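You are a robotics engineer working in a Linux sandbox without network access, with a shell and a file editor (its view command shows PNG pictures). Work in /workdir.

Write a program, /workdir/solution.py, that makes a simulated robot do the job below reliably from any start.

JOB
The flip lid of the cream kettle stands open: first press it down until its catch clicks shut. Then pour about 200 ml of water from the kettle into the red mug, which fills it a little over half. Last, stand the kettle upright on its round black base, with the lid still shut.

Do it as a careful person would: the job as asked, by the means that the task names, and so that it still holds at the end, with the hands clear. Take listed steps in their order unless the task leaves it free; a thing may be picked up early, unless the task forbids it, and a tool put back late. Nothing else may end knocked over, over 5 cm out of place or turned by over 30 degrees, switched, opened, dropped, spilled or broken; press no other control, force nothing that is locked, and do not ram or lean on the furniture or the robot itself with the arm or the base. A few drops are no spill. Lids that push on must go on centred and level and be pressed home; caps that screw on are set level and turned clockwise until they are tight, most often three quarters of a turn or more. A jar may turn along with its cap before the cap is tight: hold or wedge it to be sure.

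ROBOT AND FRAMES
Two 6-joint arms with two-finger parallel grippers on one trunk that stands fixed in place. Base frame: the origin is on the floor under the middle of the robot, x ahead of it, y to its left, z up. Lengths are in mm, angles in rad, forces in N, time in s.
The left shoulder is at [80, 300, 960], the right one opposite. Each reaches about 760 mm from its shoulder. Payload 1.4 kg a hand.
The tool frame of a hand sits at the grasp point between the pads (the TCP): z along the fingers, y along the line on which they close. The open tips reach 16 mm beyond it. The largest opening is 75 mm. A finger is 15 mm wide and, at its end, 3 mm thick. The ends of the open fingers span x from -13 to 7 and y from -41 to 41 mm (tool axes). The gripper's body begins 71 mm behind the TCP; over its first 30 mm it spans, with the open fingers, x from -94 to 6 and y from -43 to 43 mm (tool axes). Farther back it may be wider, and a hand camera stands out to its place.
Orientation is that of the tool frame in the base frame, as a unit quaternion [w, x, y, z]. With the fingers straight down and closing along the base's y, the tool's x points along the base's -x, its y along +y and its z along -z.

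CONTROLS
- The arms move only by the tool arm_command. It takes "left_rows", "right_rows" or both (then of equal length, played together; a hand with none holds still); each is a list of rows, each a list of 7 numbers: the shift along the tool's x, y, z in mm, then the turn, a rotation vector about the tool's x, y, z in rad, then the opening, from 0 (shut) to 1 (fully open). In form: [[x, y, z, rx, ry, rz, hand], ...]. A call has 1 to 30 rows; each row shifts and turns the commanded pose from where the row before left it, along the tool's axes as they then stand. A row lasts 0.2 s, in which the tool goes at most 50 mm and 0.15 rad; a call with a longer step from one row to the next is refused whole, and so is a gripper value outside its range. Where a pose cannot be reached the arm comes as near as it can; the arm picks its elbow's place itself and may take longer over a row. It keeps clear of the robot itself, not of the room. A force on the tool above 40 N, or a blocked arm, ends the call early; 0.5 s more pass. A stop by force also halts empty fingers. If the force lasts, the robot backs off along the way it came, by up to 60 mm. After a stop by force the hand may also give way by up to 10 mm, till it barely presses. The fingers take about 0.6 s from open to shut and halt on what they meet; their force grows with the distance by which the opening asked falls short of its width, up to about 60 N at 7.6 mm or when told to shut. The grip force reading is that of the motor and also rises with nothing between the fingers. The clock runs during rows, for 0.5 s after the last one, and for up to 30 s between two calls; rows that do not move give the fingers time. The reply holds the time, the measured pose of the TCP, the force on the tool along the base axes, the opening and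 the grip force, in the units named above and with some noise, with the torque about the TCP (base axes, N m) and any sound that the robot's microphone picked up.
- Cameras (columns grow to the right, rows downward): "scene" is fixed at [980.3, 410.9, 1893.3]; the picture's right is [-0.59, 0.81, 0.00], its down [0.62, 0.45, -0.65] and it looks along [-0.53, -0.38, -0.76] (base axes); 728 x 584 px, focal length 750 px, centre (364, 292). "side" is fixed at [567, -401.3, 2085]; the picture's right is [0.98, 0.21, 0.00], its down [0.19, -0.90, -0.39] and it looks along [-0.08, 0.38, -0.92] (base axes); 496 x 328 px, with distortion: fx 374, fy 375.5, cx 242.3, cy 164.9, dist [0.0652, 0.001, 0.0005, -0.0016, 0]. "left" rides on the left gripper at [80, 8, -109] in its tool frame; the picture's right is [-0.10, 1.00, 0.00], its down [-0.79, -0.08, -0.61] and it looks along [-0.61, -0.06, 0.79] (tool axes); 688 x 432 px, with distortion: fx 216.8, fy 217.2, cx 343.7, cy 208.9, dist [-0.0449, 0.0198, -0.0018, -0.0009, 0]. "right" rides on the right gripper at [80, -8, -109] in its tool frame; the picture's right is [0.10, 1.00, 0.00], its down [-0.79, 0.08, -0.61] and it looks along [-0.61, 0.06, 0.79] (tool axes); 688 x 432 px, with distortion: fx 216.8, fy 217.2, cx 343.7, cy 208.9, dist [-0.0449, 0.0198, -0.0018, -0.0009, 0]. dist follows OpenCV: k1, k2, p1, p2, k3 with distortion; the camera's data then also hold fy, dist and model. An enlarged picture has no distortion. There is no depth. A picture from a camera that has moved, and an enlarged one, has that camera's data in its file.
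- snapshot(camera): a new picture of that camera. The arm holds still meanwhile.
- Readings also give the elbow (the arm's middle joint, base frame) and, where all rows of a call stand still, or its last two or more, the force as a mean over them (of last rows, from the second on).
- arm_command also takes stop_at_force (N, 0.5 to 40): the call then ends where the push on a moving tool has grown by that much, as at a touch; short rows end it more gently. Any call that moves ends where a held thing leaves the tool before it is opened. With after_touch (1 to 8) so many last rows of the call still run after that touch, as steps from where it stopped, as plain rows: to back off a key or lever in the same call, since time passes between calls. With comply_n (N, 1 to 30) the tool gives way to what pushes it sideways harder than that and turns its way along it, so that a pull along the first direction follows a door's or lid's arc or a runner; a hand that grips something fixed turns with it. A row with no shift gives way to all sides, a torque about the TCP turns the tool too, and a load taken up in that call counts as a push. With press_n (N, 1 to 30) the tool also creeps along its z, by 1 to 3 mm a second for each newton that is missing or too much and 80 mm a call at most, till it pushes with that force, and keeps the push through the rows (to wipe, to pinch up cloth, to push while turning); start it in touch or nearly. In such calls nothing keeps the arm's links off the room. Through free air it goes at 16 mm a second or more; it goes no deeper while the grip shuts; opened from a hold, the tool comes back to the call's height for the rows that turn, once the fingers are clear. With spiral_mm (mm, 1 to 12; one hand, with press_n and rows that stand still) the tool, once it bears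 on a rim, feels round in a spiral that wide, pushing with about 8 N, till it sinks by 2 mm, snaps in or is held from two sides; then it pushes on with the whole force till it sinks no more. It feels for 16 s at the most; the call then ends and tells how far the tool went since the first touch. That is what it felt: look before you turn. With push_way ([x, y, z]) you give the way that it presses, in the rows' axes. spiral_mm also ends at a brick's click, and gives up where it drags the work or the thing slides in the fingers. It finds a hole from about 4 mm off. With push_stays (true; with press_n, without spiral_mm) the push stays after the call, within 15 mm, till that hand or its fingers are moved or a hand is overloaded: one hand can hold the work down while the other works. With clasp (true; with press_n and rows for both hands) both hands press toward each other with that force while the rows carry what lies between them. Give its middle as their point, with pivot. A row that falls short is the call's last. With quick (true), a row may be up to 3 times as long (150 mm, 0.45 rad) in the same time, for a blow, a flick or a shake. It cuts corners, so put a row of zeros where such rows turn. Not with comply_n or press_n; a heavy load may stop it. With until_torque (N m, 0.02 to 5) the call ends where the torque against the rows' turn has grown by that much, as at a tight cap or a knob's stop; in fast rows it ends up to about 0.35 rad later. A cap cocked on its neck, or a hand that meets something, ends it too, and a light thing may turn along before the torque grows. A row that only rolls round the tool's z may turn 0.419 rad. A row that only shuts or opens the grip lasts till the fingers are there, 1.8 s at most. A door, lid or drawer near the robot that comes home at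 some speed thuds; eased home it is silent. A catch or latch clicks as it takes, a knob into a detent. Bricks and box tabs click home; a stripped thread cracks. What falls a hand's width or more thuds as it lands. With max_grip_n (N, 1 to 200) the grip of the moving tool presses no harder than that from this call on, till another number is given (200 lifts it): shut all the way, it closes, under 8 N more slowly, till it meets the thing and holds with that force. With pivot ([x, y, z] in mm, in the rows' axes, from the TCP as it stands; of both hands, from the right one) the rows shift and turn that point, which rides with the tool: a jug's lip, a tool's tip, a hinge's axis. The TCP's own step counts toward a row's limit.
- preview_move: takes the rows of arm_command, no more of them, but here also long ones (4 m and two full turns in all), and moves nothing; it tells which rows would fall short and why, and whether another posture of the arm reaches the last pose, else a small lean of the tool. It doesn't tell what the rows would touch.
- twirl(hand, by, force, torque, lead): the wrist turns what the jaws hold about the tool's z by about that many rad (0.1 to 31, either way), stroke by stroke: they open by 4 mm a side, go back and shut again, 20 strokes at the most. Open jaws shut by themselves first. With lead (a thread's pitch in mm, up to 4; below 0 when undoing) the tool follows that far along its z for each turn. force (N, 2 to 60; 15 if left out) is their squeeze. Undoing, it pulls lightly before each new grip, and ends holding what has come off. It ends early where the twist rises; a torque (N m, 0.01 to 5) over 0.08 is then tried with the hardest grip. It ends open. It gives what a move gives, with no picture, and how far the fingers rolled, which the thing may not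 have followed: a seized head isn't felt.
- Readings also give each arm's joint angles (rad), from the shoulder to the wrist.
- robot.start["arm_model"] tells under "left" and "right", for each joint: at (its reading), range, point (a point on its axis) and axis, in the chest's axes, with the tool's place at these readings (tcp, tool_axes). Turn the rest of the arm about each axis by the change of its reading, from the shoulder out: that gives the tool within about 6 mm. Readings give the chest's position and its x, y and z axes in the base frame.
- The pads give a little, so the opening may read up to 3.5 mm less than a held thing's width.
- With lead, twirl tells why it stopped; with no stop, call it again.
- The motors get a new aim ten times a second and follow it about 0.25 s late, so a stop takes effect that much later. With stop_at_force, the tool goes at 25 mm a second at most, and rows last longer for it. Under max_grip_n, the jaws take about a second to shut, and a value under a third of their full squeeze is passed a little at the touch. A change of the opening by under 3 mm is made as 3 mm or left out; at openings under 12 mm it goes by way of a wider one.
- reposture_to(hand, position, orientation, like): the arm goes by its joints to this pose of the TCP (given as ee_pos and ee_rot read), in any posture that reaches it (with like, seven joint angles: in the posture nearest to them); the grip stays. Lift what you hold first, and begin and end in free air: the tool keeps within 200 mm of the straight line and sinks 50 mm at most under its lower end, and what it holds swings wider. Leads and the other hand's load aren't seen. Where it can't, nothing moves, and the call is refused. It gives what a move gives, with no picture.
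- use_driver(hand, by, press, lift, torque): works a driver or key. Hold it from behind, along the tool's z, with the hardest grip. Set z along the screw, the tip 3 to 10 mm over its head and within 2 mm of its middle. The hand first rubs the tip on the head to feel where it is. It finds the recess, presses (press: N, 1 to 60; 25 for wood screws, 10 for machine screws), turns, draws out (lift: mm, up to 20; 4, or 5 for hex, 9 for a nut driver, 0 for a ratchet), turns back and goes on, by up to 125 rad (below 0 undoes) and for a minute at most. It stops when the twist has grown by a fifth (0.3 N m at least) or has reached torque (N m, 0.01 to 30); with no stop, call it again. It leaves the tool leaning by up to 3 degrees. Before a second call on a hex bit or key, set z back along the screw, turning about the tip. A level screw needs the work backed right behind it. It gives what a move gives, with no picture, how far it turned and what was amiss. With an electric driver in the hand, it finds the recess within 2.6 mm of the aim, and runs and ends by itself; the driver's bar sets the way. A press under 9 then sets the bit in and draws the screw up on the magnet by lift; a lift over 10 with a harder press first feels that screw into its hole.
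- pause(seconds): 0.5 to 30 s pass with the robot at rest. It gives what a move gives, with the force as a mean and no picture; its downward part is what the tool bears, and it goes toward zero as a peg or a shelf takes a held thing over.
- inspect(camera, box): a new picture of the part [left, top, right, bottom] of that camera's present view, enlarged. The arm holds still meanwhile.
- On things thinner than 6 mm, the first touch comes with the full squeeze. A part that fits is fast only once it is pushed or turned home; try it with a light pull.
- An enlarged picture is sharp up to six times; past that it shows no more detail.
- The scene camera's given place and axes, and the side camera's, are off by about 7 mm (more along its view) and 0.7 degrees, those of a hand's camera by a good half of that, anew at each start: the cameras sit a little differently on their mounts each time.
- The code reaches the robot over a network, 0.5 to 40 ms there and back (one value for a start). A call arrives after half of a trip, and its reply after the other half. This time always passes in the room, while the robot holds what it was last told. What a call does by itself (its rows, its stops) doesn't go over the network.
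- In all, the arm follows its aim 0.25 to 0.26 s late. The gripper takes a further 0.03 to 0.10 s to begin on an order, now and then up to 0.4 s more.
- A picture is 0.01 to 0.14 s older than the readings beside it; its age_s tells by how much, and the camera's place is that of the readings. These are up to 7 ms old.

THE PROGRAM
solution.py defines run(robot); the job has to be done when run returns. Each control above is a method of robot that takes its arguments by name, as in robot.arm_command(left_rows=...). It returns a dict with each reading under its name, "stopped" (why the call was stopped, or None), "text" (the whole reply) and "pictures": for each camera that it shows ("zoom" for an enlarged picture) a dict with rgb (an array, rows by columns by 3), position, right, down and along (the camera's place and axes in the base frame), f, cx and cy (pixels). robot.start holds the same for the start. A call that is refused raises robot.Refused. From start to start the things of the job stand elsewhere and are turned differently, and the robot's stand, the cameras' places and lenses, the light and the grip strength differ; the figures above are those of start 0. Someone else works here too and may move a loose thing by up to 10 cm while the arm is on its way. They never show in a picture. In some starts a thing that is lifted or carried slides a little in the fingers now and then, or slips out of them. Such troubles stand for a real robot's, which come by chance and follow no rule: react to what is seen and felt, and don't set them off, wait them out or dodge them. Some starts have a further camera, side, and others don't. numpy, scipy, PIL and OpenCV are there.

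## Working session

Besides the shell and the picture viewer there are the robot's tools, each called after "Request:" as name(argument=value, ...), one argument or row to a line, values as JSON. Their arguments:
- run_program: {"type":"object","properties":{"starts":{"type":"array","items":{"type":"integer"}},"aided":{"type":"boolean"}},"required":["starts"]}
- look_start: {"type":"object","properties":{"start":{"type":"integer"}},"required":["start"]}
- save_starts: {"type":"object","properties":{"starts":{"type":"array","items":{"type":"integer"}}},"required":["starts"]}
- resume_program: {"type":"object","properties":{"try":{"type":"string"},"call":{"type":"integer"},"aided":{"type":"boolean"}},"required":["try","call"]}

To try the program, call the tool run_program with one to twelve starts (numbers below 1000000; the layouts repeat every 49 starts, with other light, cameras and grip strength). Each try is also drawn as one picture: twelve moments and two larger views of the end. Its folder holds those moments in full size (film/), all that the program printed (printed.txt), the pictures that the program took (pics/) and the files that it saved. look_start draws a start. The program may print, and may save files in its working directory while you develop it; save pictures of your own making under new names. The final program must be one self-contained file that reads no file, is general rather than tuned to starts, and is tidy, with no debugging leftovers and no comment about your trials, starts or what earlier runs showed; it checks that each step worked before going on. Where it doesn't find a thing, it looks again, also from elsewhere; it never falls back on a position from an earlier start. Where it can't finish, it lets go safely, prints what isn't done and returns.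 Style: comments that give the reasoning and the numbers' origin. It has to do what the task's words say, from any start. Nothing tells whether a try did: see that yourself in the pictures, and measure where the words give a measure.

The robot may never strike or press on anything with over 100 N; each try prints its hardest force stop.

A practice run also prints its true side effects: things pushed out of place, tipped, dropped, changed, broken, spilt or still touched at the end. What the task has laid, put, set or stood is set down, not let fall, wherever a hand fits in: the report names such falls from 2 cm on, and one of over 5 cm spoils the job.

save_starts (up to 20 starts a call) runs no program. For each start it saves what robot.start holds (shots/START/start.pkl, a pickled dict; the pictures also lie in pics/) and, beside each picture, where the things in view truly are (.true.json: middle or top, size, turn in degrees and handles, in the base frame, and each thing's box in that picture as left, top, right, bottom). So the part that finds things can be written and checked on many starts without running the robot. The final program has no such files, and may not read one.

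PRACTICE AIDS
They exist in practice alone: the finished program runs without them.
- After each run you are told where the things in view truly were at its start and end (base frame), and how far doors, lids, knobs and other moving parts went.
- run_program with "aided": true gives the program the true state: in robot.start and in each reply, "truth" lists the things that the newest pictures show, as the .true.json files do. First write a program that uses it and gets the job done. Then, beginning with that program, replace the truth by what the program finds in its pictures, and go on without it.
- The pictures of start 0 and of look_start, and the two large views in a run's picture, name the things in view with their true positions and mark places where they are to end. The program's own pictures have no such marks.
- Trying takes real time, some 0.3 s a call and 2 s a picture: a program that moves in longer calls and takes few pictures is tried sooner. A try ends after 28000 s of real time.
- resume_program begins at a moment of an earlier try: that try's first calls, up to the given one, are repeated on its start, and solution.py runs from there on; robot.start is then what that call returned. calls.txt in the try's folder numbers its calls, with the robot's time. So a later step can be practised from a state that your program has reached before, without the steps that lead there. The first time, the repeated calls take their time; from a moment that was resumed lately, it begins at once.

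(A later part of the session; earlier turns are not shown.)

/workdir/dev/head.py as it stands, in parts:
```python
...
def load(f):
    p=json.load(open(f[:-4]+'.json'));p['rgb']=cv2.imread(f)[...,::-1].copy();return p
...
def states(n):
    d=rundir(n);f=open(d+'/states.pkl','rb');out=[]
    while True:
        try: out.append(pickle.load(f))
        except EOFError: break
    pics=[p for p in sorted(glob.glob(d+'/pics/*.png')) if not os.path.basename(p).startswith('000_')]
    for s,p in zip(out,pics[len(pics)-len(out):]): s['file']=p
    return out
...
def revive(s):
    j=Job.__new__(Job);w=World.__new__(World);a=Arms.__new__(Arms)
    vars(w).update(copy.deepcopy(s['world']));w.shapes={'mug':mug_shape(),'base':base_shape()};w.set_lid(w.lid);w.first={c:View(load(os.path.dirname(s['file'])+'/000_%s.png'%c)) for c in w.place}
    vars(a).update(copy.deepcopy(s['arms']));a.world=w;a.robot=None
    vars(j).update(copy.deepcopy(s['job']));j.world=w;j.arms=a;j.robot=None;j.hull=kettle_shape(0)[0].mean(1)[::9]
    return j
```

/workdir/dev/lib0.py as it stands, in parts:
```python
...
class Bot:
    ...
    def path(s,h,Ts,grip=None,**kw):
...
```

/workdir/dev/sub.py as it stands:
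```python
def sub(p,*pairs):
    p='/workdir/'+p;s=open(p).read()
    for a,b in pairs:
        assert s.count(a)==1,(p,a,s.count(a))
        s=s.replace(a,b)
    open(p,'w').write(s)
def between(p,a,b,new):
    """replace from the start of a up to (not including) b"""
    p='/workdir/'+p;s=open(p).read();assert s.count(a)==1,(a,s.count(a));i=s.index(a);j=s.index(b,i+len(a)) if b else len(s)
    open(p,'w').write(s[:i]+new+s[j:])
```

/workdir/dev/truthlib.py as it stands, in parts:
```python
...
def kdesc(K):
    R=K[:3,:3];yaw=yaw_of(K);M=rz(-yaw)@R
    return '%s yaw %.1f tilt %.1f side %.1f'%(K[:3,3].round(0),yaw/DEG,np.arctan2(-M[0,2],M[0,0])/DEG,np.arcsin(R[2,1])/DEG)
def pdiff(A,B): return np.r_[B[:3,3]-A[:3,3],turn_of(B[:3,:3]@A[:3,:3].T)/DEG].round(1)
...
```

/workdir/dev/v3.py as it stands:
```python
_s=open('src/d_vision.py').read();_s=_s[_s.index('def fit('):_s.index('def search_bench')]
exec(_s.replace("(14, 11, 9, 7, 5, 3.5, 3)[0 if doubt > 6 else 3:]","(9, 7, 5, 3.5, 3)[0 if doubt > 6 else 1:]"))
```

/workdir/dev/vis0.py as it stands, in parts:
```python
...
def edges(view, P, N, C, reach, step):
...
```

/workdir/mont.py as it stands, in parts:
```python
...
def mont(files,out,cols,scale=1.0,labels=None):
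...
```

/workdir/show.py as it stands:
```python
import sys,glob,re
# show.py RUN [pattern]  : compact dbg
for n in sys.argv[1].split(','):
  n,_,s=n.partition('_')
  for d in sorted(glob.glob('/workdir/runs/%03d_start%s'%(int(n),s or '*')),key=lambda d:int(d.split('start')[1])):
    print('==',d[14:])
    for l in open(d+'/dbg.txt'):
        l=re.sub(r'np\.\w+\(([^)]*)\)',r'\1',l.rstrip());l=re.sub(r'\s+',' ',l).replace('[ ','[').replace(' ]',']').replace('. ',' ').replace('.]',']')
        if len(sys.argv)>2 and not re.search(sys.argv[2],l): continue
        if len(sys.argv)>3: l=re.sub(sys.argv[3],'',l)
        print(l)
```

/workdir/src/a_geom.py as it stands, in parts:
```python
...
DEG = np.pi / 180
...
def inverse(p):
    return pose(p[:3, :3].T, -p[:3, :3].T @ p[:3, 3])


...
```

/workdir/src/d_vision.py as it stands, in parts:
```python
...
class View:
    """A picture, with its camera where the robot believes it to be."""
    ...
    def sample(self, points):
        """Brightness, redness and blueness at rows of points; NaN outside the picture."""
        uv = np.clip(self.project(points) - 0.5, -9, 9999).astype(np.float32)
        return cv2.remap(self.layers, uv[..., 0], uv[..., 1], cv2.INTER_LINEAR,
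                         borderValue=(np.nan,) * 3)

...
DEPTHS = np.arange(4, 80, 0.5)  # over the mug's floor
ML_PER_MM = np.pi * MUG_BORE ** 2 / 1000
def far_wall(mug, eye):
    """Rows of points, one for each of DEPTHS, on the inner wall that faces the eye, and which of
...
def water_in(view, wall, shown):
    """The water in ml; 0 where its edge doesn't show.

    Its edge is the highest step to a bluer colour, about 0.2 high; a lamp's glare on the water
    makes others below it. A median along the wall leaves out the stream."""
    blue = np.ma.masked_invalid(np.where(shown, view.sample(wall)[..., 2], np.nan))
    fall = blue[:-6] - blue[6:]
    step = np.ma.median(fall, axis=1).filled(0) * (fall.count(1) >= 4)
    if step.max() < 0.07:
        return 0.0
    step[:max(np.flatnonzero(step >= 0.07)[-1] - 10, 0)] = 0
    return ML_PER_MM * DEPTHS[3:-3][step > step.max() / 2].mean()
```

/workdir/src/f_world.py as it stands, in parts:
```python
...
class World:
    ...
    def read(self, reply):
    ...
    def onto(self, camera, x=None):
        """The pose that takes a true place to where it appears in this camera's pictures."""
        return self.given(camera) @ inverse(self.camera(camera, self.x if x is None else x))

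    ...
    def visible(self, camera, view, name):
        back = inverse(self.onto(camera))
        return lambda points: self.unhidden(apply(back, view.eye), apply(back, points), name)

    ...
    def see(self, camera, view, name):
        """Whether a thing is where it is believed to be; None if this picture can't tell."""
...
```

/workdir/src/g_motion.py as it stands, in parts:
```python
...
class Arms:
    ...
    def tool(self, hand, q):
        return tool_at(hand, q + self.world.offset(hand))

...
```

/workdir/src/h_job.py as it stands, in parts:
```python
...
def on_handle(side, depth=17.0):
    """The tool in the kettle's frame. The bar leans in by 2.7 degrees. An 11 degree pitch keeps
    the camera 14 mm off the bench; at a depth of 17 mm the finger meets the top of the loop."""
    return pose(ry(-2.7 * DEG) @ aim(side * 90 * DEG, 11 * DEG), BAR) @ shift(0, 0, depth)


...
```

```bash
cd /workdir && python show.py 36_34,36_52,36_53,36_60 'grasp|approach|take|let go' | cut -c1-200; cat > t.py <<'E'
exec(open('dev/head.py').read())
S=states('36_52')
fs=[s['file'] for s in S if s['kind']=='inspect']
idx=[(s['calls'],os.path.basename(s['file'])) for s in S if s['kind']=='inspect']
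print(idx[:12],idx[-14:])
sel=[s['file'] for s in S if s['kind']=='inspect' and (84<=s['calls']<=98 or 218<=s['calls']<=230)]
mont(sel,'v/a.png',5,0.5)
E
python t.py
```

```text
== 036_start34
8 24s approach ['base', 'kettle'] [586 69 930] yaw -96.0 tilt 0.0 side 0.1
18 34s take ('right', 1) now 1.00 False
22 41s approach ['kettle'] [586 67 930] yaw -96.2 tilt -0.5 side 0.0
38 51s grasp w 20.4 slid -7 [585 67 930] yaw -96.4 tilt -0.3 side 0.0 grip [-1.2 5.5 -3.6 -0.3 -0.4 0.6]
180 150s let go [511 -15 930] yaw -92.0 tilt -0.6 side 0.2
181 150s take ('left', 1) now 0.46 False
186 159s approach ['kettle', 'mug'] [499 -9 930] yaw -91.6 tilt 0.4 side 0.1
205 172s grasp w 20.9 slid 20 [505 -13 930] yaw -90.2 tilt 0.2 side -0.0 grip [-3.7 -3.6 16 0.9 -1.2 -1.6]
211 177s let go [505 -13 930] yaw -89.4 tilt -0.3 side 0.2
212 177s take ('left', 1) now 0.02 ('left', -65, -20)
216 183s approach ['kettle'] [503 -12 930] yaw -89.4 tilt -0.4 side 0.2
229 194s take ('left', 1) now 0.70 False
233 201s approach ['kettle', 'mug'] [509 -12 930] yaw -107.4 tilt 0.1 side 0.1
253 214s grasp w 20.6 slid 17 [510 -14 930] yaw -105.3 tilt 0.1 side -0.0 grip [-2.6 -5.1 12.5 0.8 -1.1 -1.8]
259 220s let go [508 -15 930] yaw -104.8 tilt 0.2 side -0.2
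260 220s take ('left', 1) now 0.14 None
264 223s approach ['kettle', 'mug'] [508 -15 930] yaw -104.8 tilt 0.3 side -0.2
280 233s grasp w 20.4 slid 4 [509 -15 930] yaw -103.3 tilt 0.1 side -0.0 grip [-1.9 -3 2 0.1 -0.8 -1]
312 264s let go [529 330 947] yaw -47.8 tilt -0.2 side -0.3
== 036_start52
8 28s approach ['base', 'kettle'] [600 -68 929] yaw 4.6 tilt -0.0 side 0.0
16 35s take ('right', 1) now -36.16 ('right', 40, -60)
20 42s approach ['kettle'] [599 -69 930] yaw 4.8 tilt -0.1 side 0.2
36 56s take ('right', 1) now 1.00 False
41 62s approach ['kettle'] [599 -59 929] yaw -51.8 tilt -0.0 side 0.2
59 74s grasp w 20.4 slid -3 [598 -59 930] yaw -51.3 tilt -0.1 side 0.0 grip [-0.3 3.1 -0.6 0.1 -0.4 -0.6]
245 193s let go [570 -11 929] yaw -112.8 tilt -0.4 side -0.3
246 193s take ('left', 1) now 0.82 False
251 203s approach ['kettle'] [571 -12 928] yaw -112.9 tilt -0.3 side -0.3
270 216s grasp w 20.6 slid 14 [572 -14 930] yaw -113.2 tilt -0.0 side -0.2 grip [-2.7 3.2 14.6 1.7 -0.6 0.4]
276 221s let go [573 -14 929] yaw -113.0 tilt -0.0 side -0.1
277 221s take ('left', 1) now 0.55 False
281 225s approach ['kettle'] [574 -13 928] yaw -113.0 tilt -0.2 side -0.1
297 235s grasp w 20.5 slid 0 [574 -15 930] yaw -113.0 tilt -0.2 side -0.1 grip [-1.3 4.1 2.8 0.5 -0.6 0.2]
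317 257s let go [592 178 943] yaw -119.2 tilt -0.5 side 0.4
== 036_start53
8 26s approach ['base', 'kettle', 'mug'] [518 10 929] yaw -171.0 tilt 0.1 side -0.1
17 35s take ('right', 1) now -36.16 ('left', -80, 65)
21 44s approach ['kettle'] [516 10 930] yaw -171.1 tilt 0.1 side -0.0
33 56s take ('right', 1) now 1.00 False
38 64s approach ['kettle'] [516 6 930] yaw -109.0 tilt -0.1 side 0.0
53 74s grasp w 20.4 slid -4 [517 7 930] yaw -109.0 tilt -0.1 side -0.1 grip [-1.6 3.7 -1.2 -0 -0.5 0.3]
176 163s let go [508 -12 928] yaw -96.4 tilt 0.1 side -0.1
177 163s take ('left', 1) now 0.81 False
182 173s approach ['kettle', 'mug'] [508 -12 928] yaw -96.5 tilt 0.2 side -0.1
199 184s grasp w 20.4 slid 9 [508 -12 929] yaw -96.0 tilt 0.0 side -0.0 grip [-2.9 3.3 10.2 0.7 -1 -0.1]
205 189s let go [507 -13 929] yaw -95.7 tilt 0.2 side -0.1
206 189s take ('left', 1) now 0.51 False
210 192s approach ['kettle', 'mug'] [508 -13 929] yaw -95.7 tilt 0.2 side -0.1
225 202s grasp w 20.4 slid -1 [508 -13 930] yaw -95.5 tilt -0.0 side -0.1 grip [-1.5 3.5 1 -0.1 -0.6 -0.2]
245 225s let go [722 252 942] yaw -122.8 tilt 0.2 side 0.0
== 036_start60
8 25s approach ['kettle'] [634 13 928] yaw 151.0 tilt 0.0 side 0.0
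17 33s take ('right', 1) now -36.16 ('right', 5, 45)
21 39s approach ['kettle'] [635 13 930] yaw 151.0 tilt -0.1 side 0.1
33 50s take ('right', 1) now -36.16 ('right', 35, 15)
37 54s approach ['kettle'] [635 13 930] yaw -164.4 tilt -0.5 side 0.2
50 64s take ('right', 1) now -36.16 ('right', 10, 35)
54 69s approach ['kettle'] [632 13 930] yaw -151.0 tilt -0.4 side 0.1
68 81s take ('right', 1) now 1.00 False
72 87s approach ['kettle', 'mug'] [629 13 930] yaw -117.6 tilt 0.1 side -0.1
87 97s grasp w 20.2 slid -2 [629 14 930] yaw -117.7 tilt -0.0 side -0.1 grip [-1.6 4.5 0.3 -0 -0.7 0.6]
230 193s let go [536 -11 928] yaw -114.3 tilt 0.4 side -0.3
231 193s take ('left', 1) now 1.00 False
236 204s approach ['kettle', 'mug'] [535 -11 928] yaw -114.4 tilt 0.4 side -0.2
255 216s grasp w 20.5 slid 10 [536 -12 929] yaw -114.7 tilt 0.1 side -0.0 grip [-3.2 3.6 11.1 1.2 -1 1]
261 221s let go [535 -11 929] yaw -114.1 tilt 0.4 side -0.2
262 221s take ('left', 1) now 0.70 False
266 224s approach ['kettle', 'mug'] [535 -11 928] yaw -114.1 tilt 0.4 side -0.2
281 234s grasp w 20.2 slid -4 [536 -12 930] yaw -114.2 tilt 0.1 side -0.0 grip [-1.2 3.6 -1.4 -0.3 -0.8 0.2]
301 254s let go [557 286 944] yaw -69.3 tilt -0.1 side -0.6
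[(69, '077_zoom.png'), (72, '080_zoom.png'), (74, '082_zoom.png'), (80, '089_zoom.png'), (82, '091_zoom.png'), (88, '097_zoom.png'), (91, '100_zoom.png'), (93, '103_zoom.png'), (95, '105_zoom.png'), (110, '120_zoom.png'), (114, '124_zoom.png'), (116, '126_zoom.png')] [(208, '224_zoom.png'), (210, '226_zoom.png'), (216, '232_zoom.png'), (218, '234_zoom.png'), (220, '236_zoom.png'), (223, '239_zoom.png'), (225, '241_zoom.png'), (227, '244_zoom.png'), (303, '321_zoom.png'), (304, '322_zoom.png'), (309, '327_zoom.png'), (310, '328_zoom.png'), (320, '338_zoom.png'), (321, '339_zoom.png')]
```

View /workdir/v/a.png

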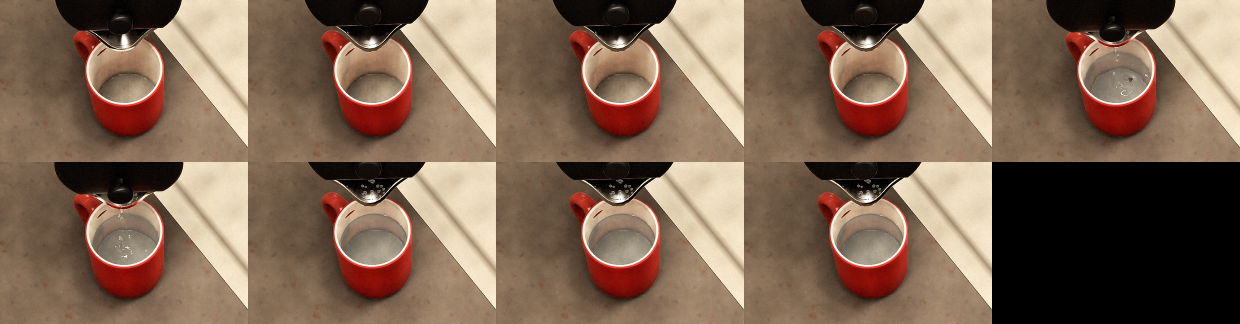

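```bash
cd /workdir && cat > t.py <<'E'
exec(open('dev/head.py').read())
S=states('36_52')
for s in S:
    if s['kind']=='inspect' and (80<=s['calls']<=98 or 216<=s['calls']<=230):
        j=revive(s);world=j.world;camera=s['camera'];view=View(load(s['file']))
        ok=world.see(camera,view,'mug')
        wall, shown = far_wall(world.onto(camera) @ world.at["mug"], view.eye)
        a=water_in(view,wall,shown)
        sh=shown.copy()
        sh[::8] &= world.visible(camera, view, "mug")(wall[::8].reshape(-1, 3)).reshape(-1, 25)
        m=sh & np.repeat(sh[::8], 8, 0)
        blue = np.ma.masked_invalid(np.where(m, view.sample(wall)[..., 2], np.nan))
        fall = blue[:-6] - blue[6:]
        step = np.ma.median(fall, axis=1).filled(0) * (fall.count(1) >= 4)
        print(s['calls'],ok,round(a),round(water_in(view,wall,m)),m.sum(1)[::12],step.max().round(3),step.argmax(),fall.count(1)[step.argmax()],kdesc(world.at['kettle']))
E
python t.py
```

```text
80 True 0 0 [25 25 25 25 25 25 25 25 25 25 23 22 18] 0.003 27 25 [ 301. -377. 1066.] yaw -123.8 tilt 66.2 side 0.2
82 True 0 0 [25 25 25 25 25 25 25 25 25 25 23 22 18] 0.003 11 25 [ 301. -377. 1066.] yaw -123.8 tilt 66.2 side 0.2
88 True 0 309 [25 25 25 25 25 25 25 25 25 25 20 19 17] 0.086 145 5 [ 299. -377. 1066.] yaw -123.9 tilt 68.4 side 0.2
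91 True 0 0 [25 25 25 25 25 25 25 25 25 25 20 19 17] 0.007 145 5 [ 299. -377. 1066.] yaw -123.9 tilt 68.4 side 0.2
93 True 0 0 [23 25 25 25 25 25 25 25 25 25 20 19 17] 0.005 12 25 [ 299. -378. 1066.] yaw -123.9 tilt 68.4 side 0.2
95 True 0 0 [23 25 25 25 25 25 25 25 25 25 20 19 17] 0.007 0 23 [ 299. -378. 1066.] yaw -123.9 tilt 68.4 side 0.2
216 True 195 194 [23 25 25 25 25 25 25 25 22 21 17 17 12] 0.088 87 25 [ 299. -375. 1102.] yaw -124.2 tilt 81.0 side 0.0
218 True 198 198 [23 25 25 25 25 25 25 25 22 21 17 17 12] 0.092 89 25 [ 299. -375. 1102.] yaw -124.2 tilt 81.0 side 0.0
220 True 203 203 [23 25 25 25 25 25 25 25 22 21 17 17 12] 0.084 91 22 [ 299. -375. 1102.] yaw -124.2 tilt 81.0 side 0.0
223 True 0 0 [23 25 25 25 25 25 25 25 22 21 17 17 12] 0.063 91 22 [ 299. -375. 1102.] yaw -124.2 tilt 81.0 side 0.0
225 True 0 0 [23 25 25 25 25 25 25 25 22 21 17 17 12] 0.062 92 22 [ 299. -375. 1102.] yaw -124.2 tilt 81.0 side 0.0
227 True 0 0 [23 25 25 25 25 25 25 25 22 21 17 17 12] 0.067 91 22 [ 299. -375. 1102.] yaw -124.2 tilt 81.0 side 0.0
```

```bash
cd /workdir && nproc && cat > dev/gaugeset.py <<'E'
# collects wall samples of all gauge pictures
exec(open('dev/head.py').read())
from multiprocessing import Pool
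def one(d):
    n=os.path.basename(d);n='%d_%s'%(int(n[:3]),n.split('start')[1]);out=[]
    try: S=states(n)
    except Exception as e: return []
    for s in S:
        if s['kind']!='inspect' or not s['job'].get('aloft'): continue
        try:
            j=revive(s);world=j.world;camera=s['camera'];view=View(load(s['file']))
            if not world.see(camera,view,'mug'): continue
        except Exception as e: print(n,e);break
        wall, shown = far_wall(world.onto(camera) @ world.at["mug"], view.eye)
        shown[::8] &= world.visible(camera, view, "mug")(wall[::8].reshape(-1, 3)).reshape(-1, 25)
        m=shown & np.repeat(shown[::8], 8, 0)
        out.append(dict(run=n,calls=s['calls'],camera=camera,file=s['file'],tilt=s['job']['tilt'],water=s['job']['water'],L=view.sample(wall).astype(np.float16),m=m,clock=s['clock']))
    return out
ds=[d for r in sys.argv[2:] for d in sorted(glob.glob('runs/%03d_start*'%int(r)))]
with Pool(os.cpu_count()) as p: R=sum(p.map(one,ds,1),[])
pickle.dump(R,open(sys.argv[1],'wb'));print(len(R))
E
time OMP_NUM_THREADS=1 python dev/gaugeset.py dev/g1.pkl 30 32 35 36
```

```text
2
1545
real	2m18.674s
user	4m24.077s
sys	0m3.912s
```

```bash
cd /workdir && cat > t.py <<'E'
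exec(open('dev/head.py').read())
R=pickle.load(open('dev/g1.pkl','rb'))
import collections
G=collections.defaultdict(list)
for r in R: G[r['run'],r['camera']].append(r)
def steps(r,mincols=4):
    L=np.ma.masked_invalid(np.where(r['m'][...,None],r['L'].astype(float),np.nan))
    fall=L[:-6]-L[6:]
    return np.ma.median(fall,axis=1).filled(0)*(fall.count(1)>=mincols)
for k,v in G.items():
    e=[steps(r,8) for r in v if r['tilt']<71*DEG]
    f=[(steps(r,8),r) for r in v if r['water']>120]
    if not f: print(k,'none');continue
    em=np.max([s[:,2].max() for s in e]) if e else -1
    fm=np.array([s[s[:,2].argmax()] for s,r in f])
    cols=min(r['m'][92].sum() for s,r in f)
    print(k,len(v),'empty max %.3f'%em,'full blue min/med %.3f %.3f'%(fm[:,2].min(),np.median(fm[:,2])),'bright %.2f red %.3f'%(np.median(fm[:,0]),np.median(fm[:,1])),'cols',cols)
E
python t.py
```

```text
('30_16', 'scene') 42 empty max 0.006 full blue min/med 0.148 0.168 bright -0.12 red -0.091 cols 13
('30_17', 'scene') 36 empty max 0.008 full blue min/med 0.174 0.222 bright 0.04 red -0.100 cols 19
('30_18', 'scene') 48 empty max 0.010 full blue min/med 0.161 0.206 bright -0.04 red -0.106 cols 25
('30_19', 'scene') 49 empty max 0.013 full blue min/med 0.176 0.195 bright 0.07 red -0.098 cols 25
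('30_20', 'scene') 45 empty max 0.009 full blue min/med 0.205 0.237 bright 0.07 red -0.126 cols 23
('30_21', 'scene') 70 empty max 0.003 full blue min/med 0.197 0.281 bright 0.11 red -0.128 cols 23
('30_22', 'scene') 51 empty max 0.009 full blue min/med 0.198 0.242 bright 0.17 red -0.125 cols 25
('30_8', 'left') 43 empty max 0.003 full blue min/med 0.175 0.213 bright 0.09 red -0.103 cols 23
('32_21', 'scene') 40 empty max 0.001 full blue min/med 0.202 0.225 bright 0.01 red -0.111 cols 23
('32_23', 'left') 39 empty max -0.000 full blue min/med 0.141 0.178 bright -0.03 red -0.092 cols 23
('32_24', 'left') 37 empty max 0.005 full blue min/med 0.164 0.194 bright -0.02 red -0.088 cols 25
('32_25', 'left') 43 empty max 0.015 full blue min/med 0.214 0.234 bright 0.09 red -0.113 cols 25
('32_26', 'scene') 49 empty max 0.010 full blue min/med 0.162 0.214 bright 0.04 red -0.105 cols 25
('32_27', 'left') 44 empty max 0.010 full blue min/med 0.189 0.232 bright 0.15 red -0.112 cols 23
('32_28', 'scene') 45 empty max 0.008 full blue min/med 0.207 0.232 bright 0.12 red -0.109 cols 25
('32_29', 'scene') 45 empty max -0.000 full blue min/med 0.205 0.224 bright 0.03 red -0.118 cols 23
('32_30', 'left') 42 empty max 0.001 full blue min/med 0.200 0.230 bright 0.11 red -0.110 cols 23
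('32_8', 'left') 40 empty max 0.000 full blue min/med 0.205 0.222 bright 0.18 red -0.112 cols 23
('35_31', 'scene') 50 empty max 0.018 full blue min/med 0.210 0.256 bright 0.28 red -0.120 cols 25
('35_32', 'scene') 42 empty max 0.003 full blue min/med 0.221 0.254 bright 0.23 red -0.121 cols 21
('35_33', 'scene') 43 empty max 0.018 full blue min/med 0.214 0.244 bright 0.03 red -0.126 cols 25
('35_34', 'scene') 47 empty max 0.007 full blue min/med 0.206 0.227 bright 0.07 red -0.113 cols 23
('35_35', 'scene') 37 empty max 0.005 full blue min/med 0.201 0.232 bright -0.01 red -0.119 cols 21
('35_36', 'scene') 47 empty max 0.004 full blue min/med 0.109 0.211 bright -0.08 red -0.109 cols 25
('35_38', 'scene') 40 empty max 0.003 full blue min/med 0.204 0.239 bright 0.03 red -0.121 cols 23
('36_34', 'scene') 43 empty max 0.009 full blue min/med 0.198 0.226 bright 0.08 red -0.111 cols 23
('36_36', 'scene') 44 empty max 0.000 full blue min/med 0.191 0.212 bright -0.02 red -0.108 cols 25
('36_37', 'scene') 43 empty max 0.007 full blue min/med 0.155 0.189 bright -0.06 red -0.102 cols 25
('36_49', 'scene') 41 empty max 0.002 full blue min/med 0.179 0.219 bright -0.02 red -0.116 cols 23
('36_50', 'scene') 48 empty max 0.012 full blue min/med 0.190 0.211 bright -0.07 red -0.108 cols 25
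('36_52', 'side') 53 empty max 0.005 full blue min/med 0.062 0.109 bright -0.07 red -0.054 cols 20
('36_53', 'scene') 34 empty max 0.000 full blue min/med 0.200 0.238 bright 0.07 red -0.111 cols 17
('36_59', 'left') 40 empty max 0.008 full blue min/med 0.186 0.207 bright -0.02 red -0.107 cols 23
('36_60', 'scene') 42 empty max 0.020 full blue min/med 0.211 0.227 bright 0.11 red -0.119 cols 23
('36_61', 'scene') 43 empty max 0.003 full blue min/med 0.201 0.229 bright 0.05 red -0.112 cols 25
```

```bash
cd /workdir && cat > t.py <<'E'
exec(open('dev/head.py').read())
R=pickle.load(open('dev/g1.pkl','rb'))
import collections
from scipy.ndimage import median_filter
G=collections.defaultdict(list)
for r in R: G[r['run'],r['camera']].append(r)
def water(r,thr,mincols,w,rel):
    blue=np.ma.masked_invalid(np.where(r['m'],r['L'][...,2].astype(float),np.nan))
    fall=blue[:-w]-blue[w:]
    step=np.ma.median(fall,axis=1).filled(0)*(fall.count(1)>=mincols)
    if step.max()<thr: return 0.
    step[:max(np.flatnonzero(step>=max(thr,rel*step.max()))[-1]-10,0)]=0
    return ML_PER_MM*DEPTHS[w//2:-w//2][step>step.max()/2].mean()
for P in [(0.07,4,6,0),(0.04,7,6,0.3),(0.045,7,8,0.3),(0.05,7,10,0.3),(0.04,7,8,0.25)]:
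    bad=[];fin=[]
    for k,v in G.items():
        W=np.array([water(r,*P) for r in v]);M=median_filter(W,5,mode='nearest')
        M=np.maximum.accumulate(M)
        for i in np.flatnonzero(np.abs(W-M)>15): bad.append((k[0],int(i),round(W[i]),round(M[i])))
        fin.append(np.median(W[-3:]))
    print(P,len(bad),'mean final %.1f'%np.mean(fin),[b for b in bad if max(b[2:])>60])
E
python t.py
```

```text
(0.07, 4, 6, 0) 6 mean final 195.4 [('36_52', 5, 309, 0), ('36_52', 50, 0, 194), ('36_52', 51, 0, 194), ('36_52', 52, 0, 194)]
(0.04, 7, 6, 0.3) 0 mean final 201.2 []
(0.045, 7, 8, 0.3) 0 mean final 201.2 []
(0.05, 7, 10, 0.3) 0 mean final 201.4 []
(0.04, 7, 8, 0.25) 0 mean final 201.2 []
```

```bash
cd /workdir && python - <<'E'
import sys;sys.path.insert(0,'dev')
from sub import sub
sub('src/d_vision.py',('''    Its edge is the highest step to a bluer colour, about 0.2 high; a lamp's glare on the water
    makes others below it. A median along the wall leaves out the stream."""''','''    Its edge is the highest step to a bluer colour, 0.1 to 0.2 high where the dry wall has 0.02;
    a lamp's glare on the water makes others below it. A median along the wall leaves out the
    stream and the spout."""'''),
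('fall.count(1) >= 4','fall.count(1) >= 7'),
('''    if step.max() < 0.07:
        return 0.0
    step[:max(np.flatnonzero(step >= 0.07)[-1] - 10, 0)] = 0
''','''    edges = np.flatnonzero(step >= max(0.04, 0.3 * step.max()))
    if not len(edges):
        return 0.0
    step[:max(edges[-1] - 10, 0)] = 0
'''))
E
cat > t.py <<'E'
exec(open('dev/head.py').read())
for n,a,b in (('36_52',246,298),('36_34',181,281),('36_60',231,282)):
  print(n)
  for s in states(n):
    if a<=s['calls']<=b and s['camera']=='left':
        j=revive(s);w=j.world
        t=inverse(on_handle(1))@inverse(w.at['kettle'])@w.tool('left')
        p0=pdiff(on_handle(1),inverse(w.at['kettle'])@w.tool('left'))
        w.see('left',View(load(s['file'])),'kettle')
        p1=pdiff(on_handle(1),inverse(w.at['kettle'])@w.tool('left'))
        print(s['calls'],p0,p1,'w %.0f'%w.width['left'],'dq',((w.joints['left']-j.arms.command['left'])/DEG).round(1),(w.joints['left']/DEG).round())
E
python t.py
```

```text
36_52
250 [ -2.6 -83.9  45.1  -0.6   0.1   0.1] [  5.  -88.6  37.6  -1.3   0.3  -0.3] w 53 dq [-0.  -0.7  0.5  0.7  0.1 -0.3] [-51.  22.  94. -10.  27.  -6.]
255 [  0.4 -51.1  11.6   0.2  -0.3  -0.2] [  1.2 -52.6   8.6   0.3  -0.   -0.2] w 53 dq [-0.4 -0.8  0.2  1.   0.3 -0.3] [-48.  30.  91. -16.  25.  -6.]
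260 [ 1.7 -8.3  1.2 -0.3  0.1 -0.1] [ 0.5 -8.4 -2.3 -0.4  0.5  0.3] w 53 dq [-0.2 -0.8  0.4  0.2  0.1 -0.2] [-46.  39.  78. -12.  23.  -5.]
269 [-2.9  2.1 12.   1.  -0.9 -0.3] [-2.7  3.2 14.6  1.7 -0.6  0.4] w 21 dq [-0.1 -0.7 -0.2  0.   0.  -0.3] [-45.  40.  74. -11.  21.  -6.]
275 [ -3.5 -82.4  57.7   1.6  -1.2  -0.1] [ -1.8 -82.2  58.5   1.7  -0.6  -0.4] w 53 dq [ 0.3  0.8 -0.3 -0.4 -0.5  0.1] [-50.  21.  93. -10.  26.  -6.]
280 [ -2.5 -82.2  52.2   0.5  -0.2  -0.1] [ -1.9 -82.2  52.1   0.5  -0.1  -0.1] w 53 dq [ 0.1 -0.8  0.2  0.1 -0.1  0.2] [-50.  21.  93.  -9.  26.  -7.]
285 [  1.  -50.8   9.8   0.   -0.3   0. ] [  1.6 -51.4   8.1  -0.1  -0.3  -0. ] w 53 dq [-0.3 -0.8  0.9  0.4  0.2 -0.4] [-48.  30.  90. -15.  24.  -7.]
290 [ 1.2 -9.1  0.3 -0.  -0.   0.1] [-0.2 -9.  -1.4 -0.   0.2  0.4] w 53 dq [-0.4 -0.7  0.8 -0.6  0.6 -0.2] [-46.  39.  78. -12.  22.  -6.]
296 [-1.4  3.6  1.1  0.1 -0.4 -0.2] [-1.3  4.1  2.8  0.5 -0.6  0.2] w 20 dq [-0.3 -0.7  0.4 -0.1  0.5 -0.5] [-45.  41.  74. -10.  21.  -6.]
36_34
185 [ -1.4 -84.2  49.1   0.2   0.6  -0.3] [ -1.4 -84.2  49.1   0.2   0.6  -0.3] w 53 dq [-0.4 -0.6  0.4  0.1  0.3  0.7] [-62.  32.  71.   4.  58. -19.]
190 [ -1.6 -52.7   7.4  -0.1   0.2   0.1] [  0.8 -51.8   7.9  -0.1   0.4  -0. ] w 53 dq [-0.2 -0.5 -0.2 -0.1  0.2  0.5] [-61.  34.  77.  -6.  57. -23.]
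195 [ 1.  -8.2  2.7  0.2 -0.3 -0.1] [ 3.3 -7.8  2.9  0.4 -0.3 -0.1] w 53 dq [-0.1 -0.6  0.4 -0.9  0.2  0.2] [-57.  40.  69.  -6.  53. -21.]
204 [-5.  -5.4 16.9  0.9 -1.5 -2. ] [-3.7 -3.6 16.   0.9 -1.2 -1.6] w 21 dq [-0.3 -0.8  0.   0.5  0.5 -0.2] [-56.  40.  67.  -5.  52. -21.]
210 [ -7.2 -92.   57.1   0.3  -1.2  -2.6] [-11.  -89.6  54.8   0.   -0.3  -2.3] w 53 dq [ 0.2  1.  -0.3 -0.2 -0.4  0.3] [-64.  28.  76.   2.  60. -25.]
215 [-190.6  -44.   160.1    5.2   -0.8  -65.4] [-185.   -45.7  151.8    3.    -2.1  -65.8] w 60 dq [-0.1 -0.6 -0.2  0.6  0.1 -0. ] [-18.   2.  90.   2. -47.   3.]
227 [-186.1  -42.4  152.     4.4    0.1  -66.7] [-184.   -40.6  149.8    3.2   -0.8  -66.6] w 60 dq [-0.3  0.8 -0.2  0.6  0.1  0.2] [-13.  22.  62.  24. -71.  20.]
232 [ -2.6 -79.8  56.5   0.8  -0.5  -0.2] [ -8.2 -78.1  54.8   0.4   0.4   0.3] w 52 dq [ 0.2 -0.6 -0.5  0.5 -0.4  0. ] [-61.  13.  97. -14.  41. -15.]
237 [ -0.4 -50.9  10.7   0.1   0.2  -0.1] [  1.5 -50.7  11.3   0.1  -0.2  -0.2] w 52 dq [-0.1 -0.7  0.5  0.5  0.1  0.4] [-59.  21.  97. -21.  39. -15.]
245 [-0.7 -8.4 -4.5 -0.4  0.3  0.1] [ 0.4 -8.2 -4.3 -0.3  0.3  0. ] w 52 dq [-0.2  0.9 -0.2 -0.1  0.2  0.3] [-56.  29.  89. -21.  36. -14.]
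252 [-3.3 -6.3 11.1  0.7 -0.9 -1.9] [-2.6 -5.1 12.5  0.8 -1.1 -1.8] w 21 dq [-0.3 -0.6  0.2  0.3  0.4 -0.4] [-55.  29.  86. -19.  36. -14.]
258 [ -5.6 -93.2  56.7   1.2  -0.8  -2.3] [-10.5 -92.1  54.4   0.8  -0.4  -1.9] w 53 dq [ 0.1  0.5 -0.2 -0.7 -0.3  0.4] [-62.  13.  98. -14.  43. -16.]
263 [ -2.6 -81.6  48.9   0.7  -0.2  -0.5] [ -3.2 -81.2  49.4   0.6  -0.2  -0.4] w 53 dq [ 0.2 -0.9  1.2 -1.4 -0.6  0.7] [-62.  16.  95. -14.  44. -17.]
268 [  0.3 -50.6  11.6   0.1  -0.1  -0.1] [  2.4 -50.7  12.7   0.1  -0.5  -0.3] w 53 dq [-0.2 -0.4  0.   0.6  0.1 -0.2] [-60.  23.  93. -19.  42. -16.]
273 [ 1.5 -8.1  0.1 -0.2  0.   0. ] [ 3.1 -7.8  1.7  0.  -0.2 -0.1] w 53 dq [-0.2 -0.5  0.3 -0.4 -0.  -0.1] [-56.  31.  84. -17.  39. -15.]
279 [-2.5 -4.2  2.1  0.  -0.8 -1.2] [-1.9 -3.   2.   0.1 -0.8 -1. ] w 20 dq [-0.4 -1.   0.8 -0.4  0.7 -0.7] [-55.  32.  83. -17.  39. -15.]
36_60
235 [  0.9 -82.2  53.7   0.5  -0.2  -0.4] [ 16.9 -79.8  46.5   0.2  -0.9  -2.3] w 53 dq [-0.1 -0.7 -0.5  0.6 -0.3  0.1] [-56.  15. 100. -14.  29. -10.]
240 [  1.4 -50.5   8.7   0.1   0.1  -0.1] [  2.3 -51.    8.7   0.    0.   -0.1] w 53 dq [-0.3 -0.7 -0.3  0.3  0.1 -0.2] [-53.  21. 101. -21.  28.  -9.]
245 [ 0.3 -8.4 -0.6 -0.2 -0.1 -0.1] [ 0.7 -8.6 -1.2 -0.2 -0.1 -0.2] w 53 dq [-0.1 -0.6  0.3 -0.   0.1 -0.5] [-50.  30.  91. -19.  26.  -8.]
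254 [-2.3  1.8  9.2  1.1 -1.1  0.9] [-3.2  3.6 11.1  1.2 -1.   1. ] w 20 dq [-0.1 -0.6  0.6 -0.6  0.5 -0.3] [-50.  31.  87. -18.  26.  -8.]
260 [ -3.3 -84.6  56.7   1.7  -0.7   0.4] [ -5.3 -83.9  56.4   1.4  -0.2   0.4] w 53 dq [ 0.4  0.2 -0.1 -0.4 -0.5  0.6] [-55.  12. 103. -15.  31.  -9.]
265 [ -4.  -83.   48.6   0.4   0.1   0.3] [ -4.  -83.1  48.9   0.4   0.1   0.2] w 53 dq [ 0.1 -0.9  0.8 -0.3  0.3  0.3] [-55.  13. 103. -14.  31. -10.]
270 [ -0.2 -50.6  10.8   0.1  -0.2   0. ] [  1.7 -51.2  10.6   0.   -0.4  -0.1] w 53 dq [-0.  -0.9  0.6  0.9 -0.1 -0.2] [-53.  21. 101. -21.  28.  -9.]
275 [-0.1 -8.6  0.2 -0.2  0.2  0.1] [ 0.8 -8.9 -0.  -0.1  0.1 -0. ] w 53 dq [-0.1 -0.8  0.5 -0.2  0.2 -0.3] [-51.  30.  91. -19.  26.  -8.]
280 [-1.   3.4 -2.4 -0.4 -0.8  0.3] [-1.2  3.6 -1.4 -0.3 -0.8  0.2] w 20 dq [ 0.1 -0.8  0.5  0.1  0.1 -0.9] [-50.  32.  87. -18.  25.  -9.]
```

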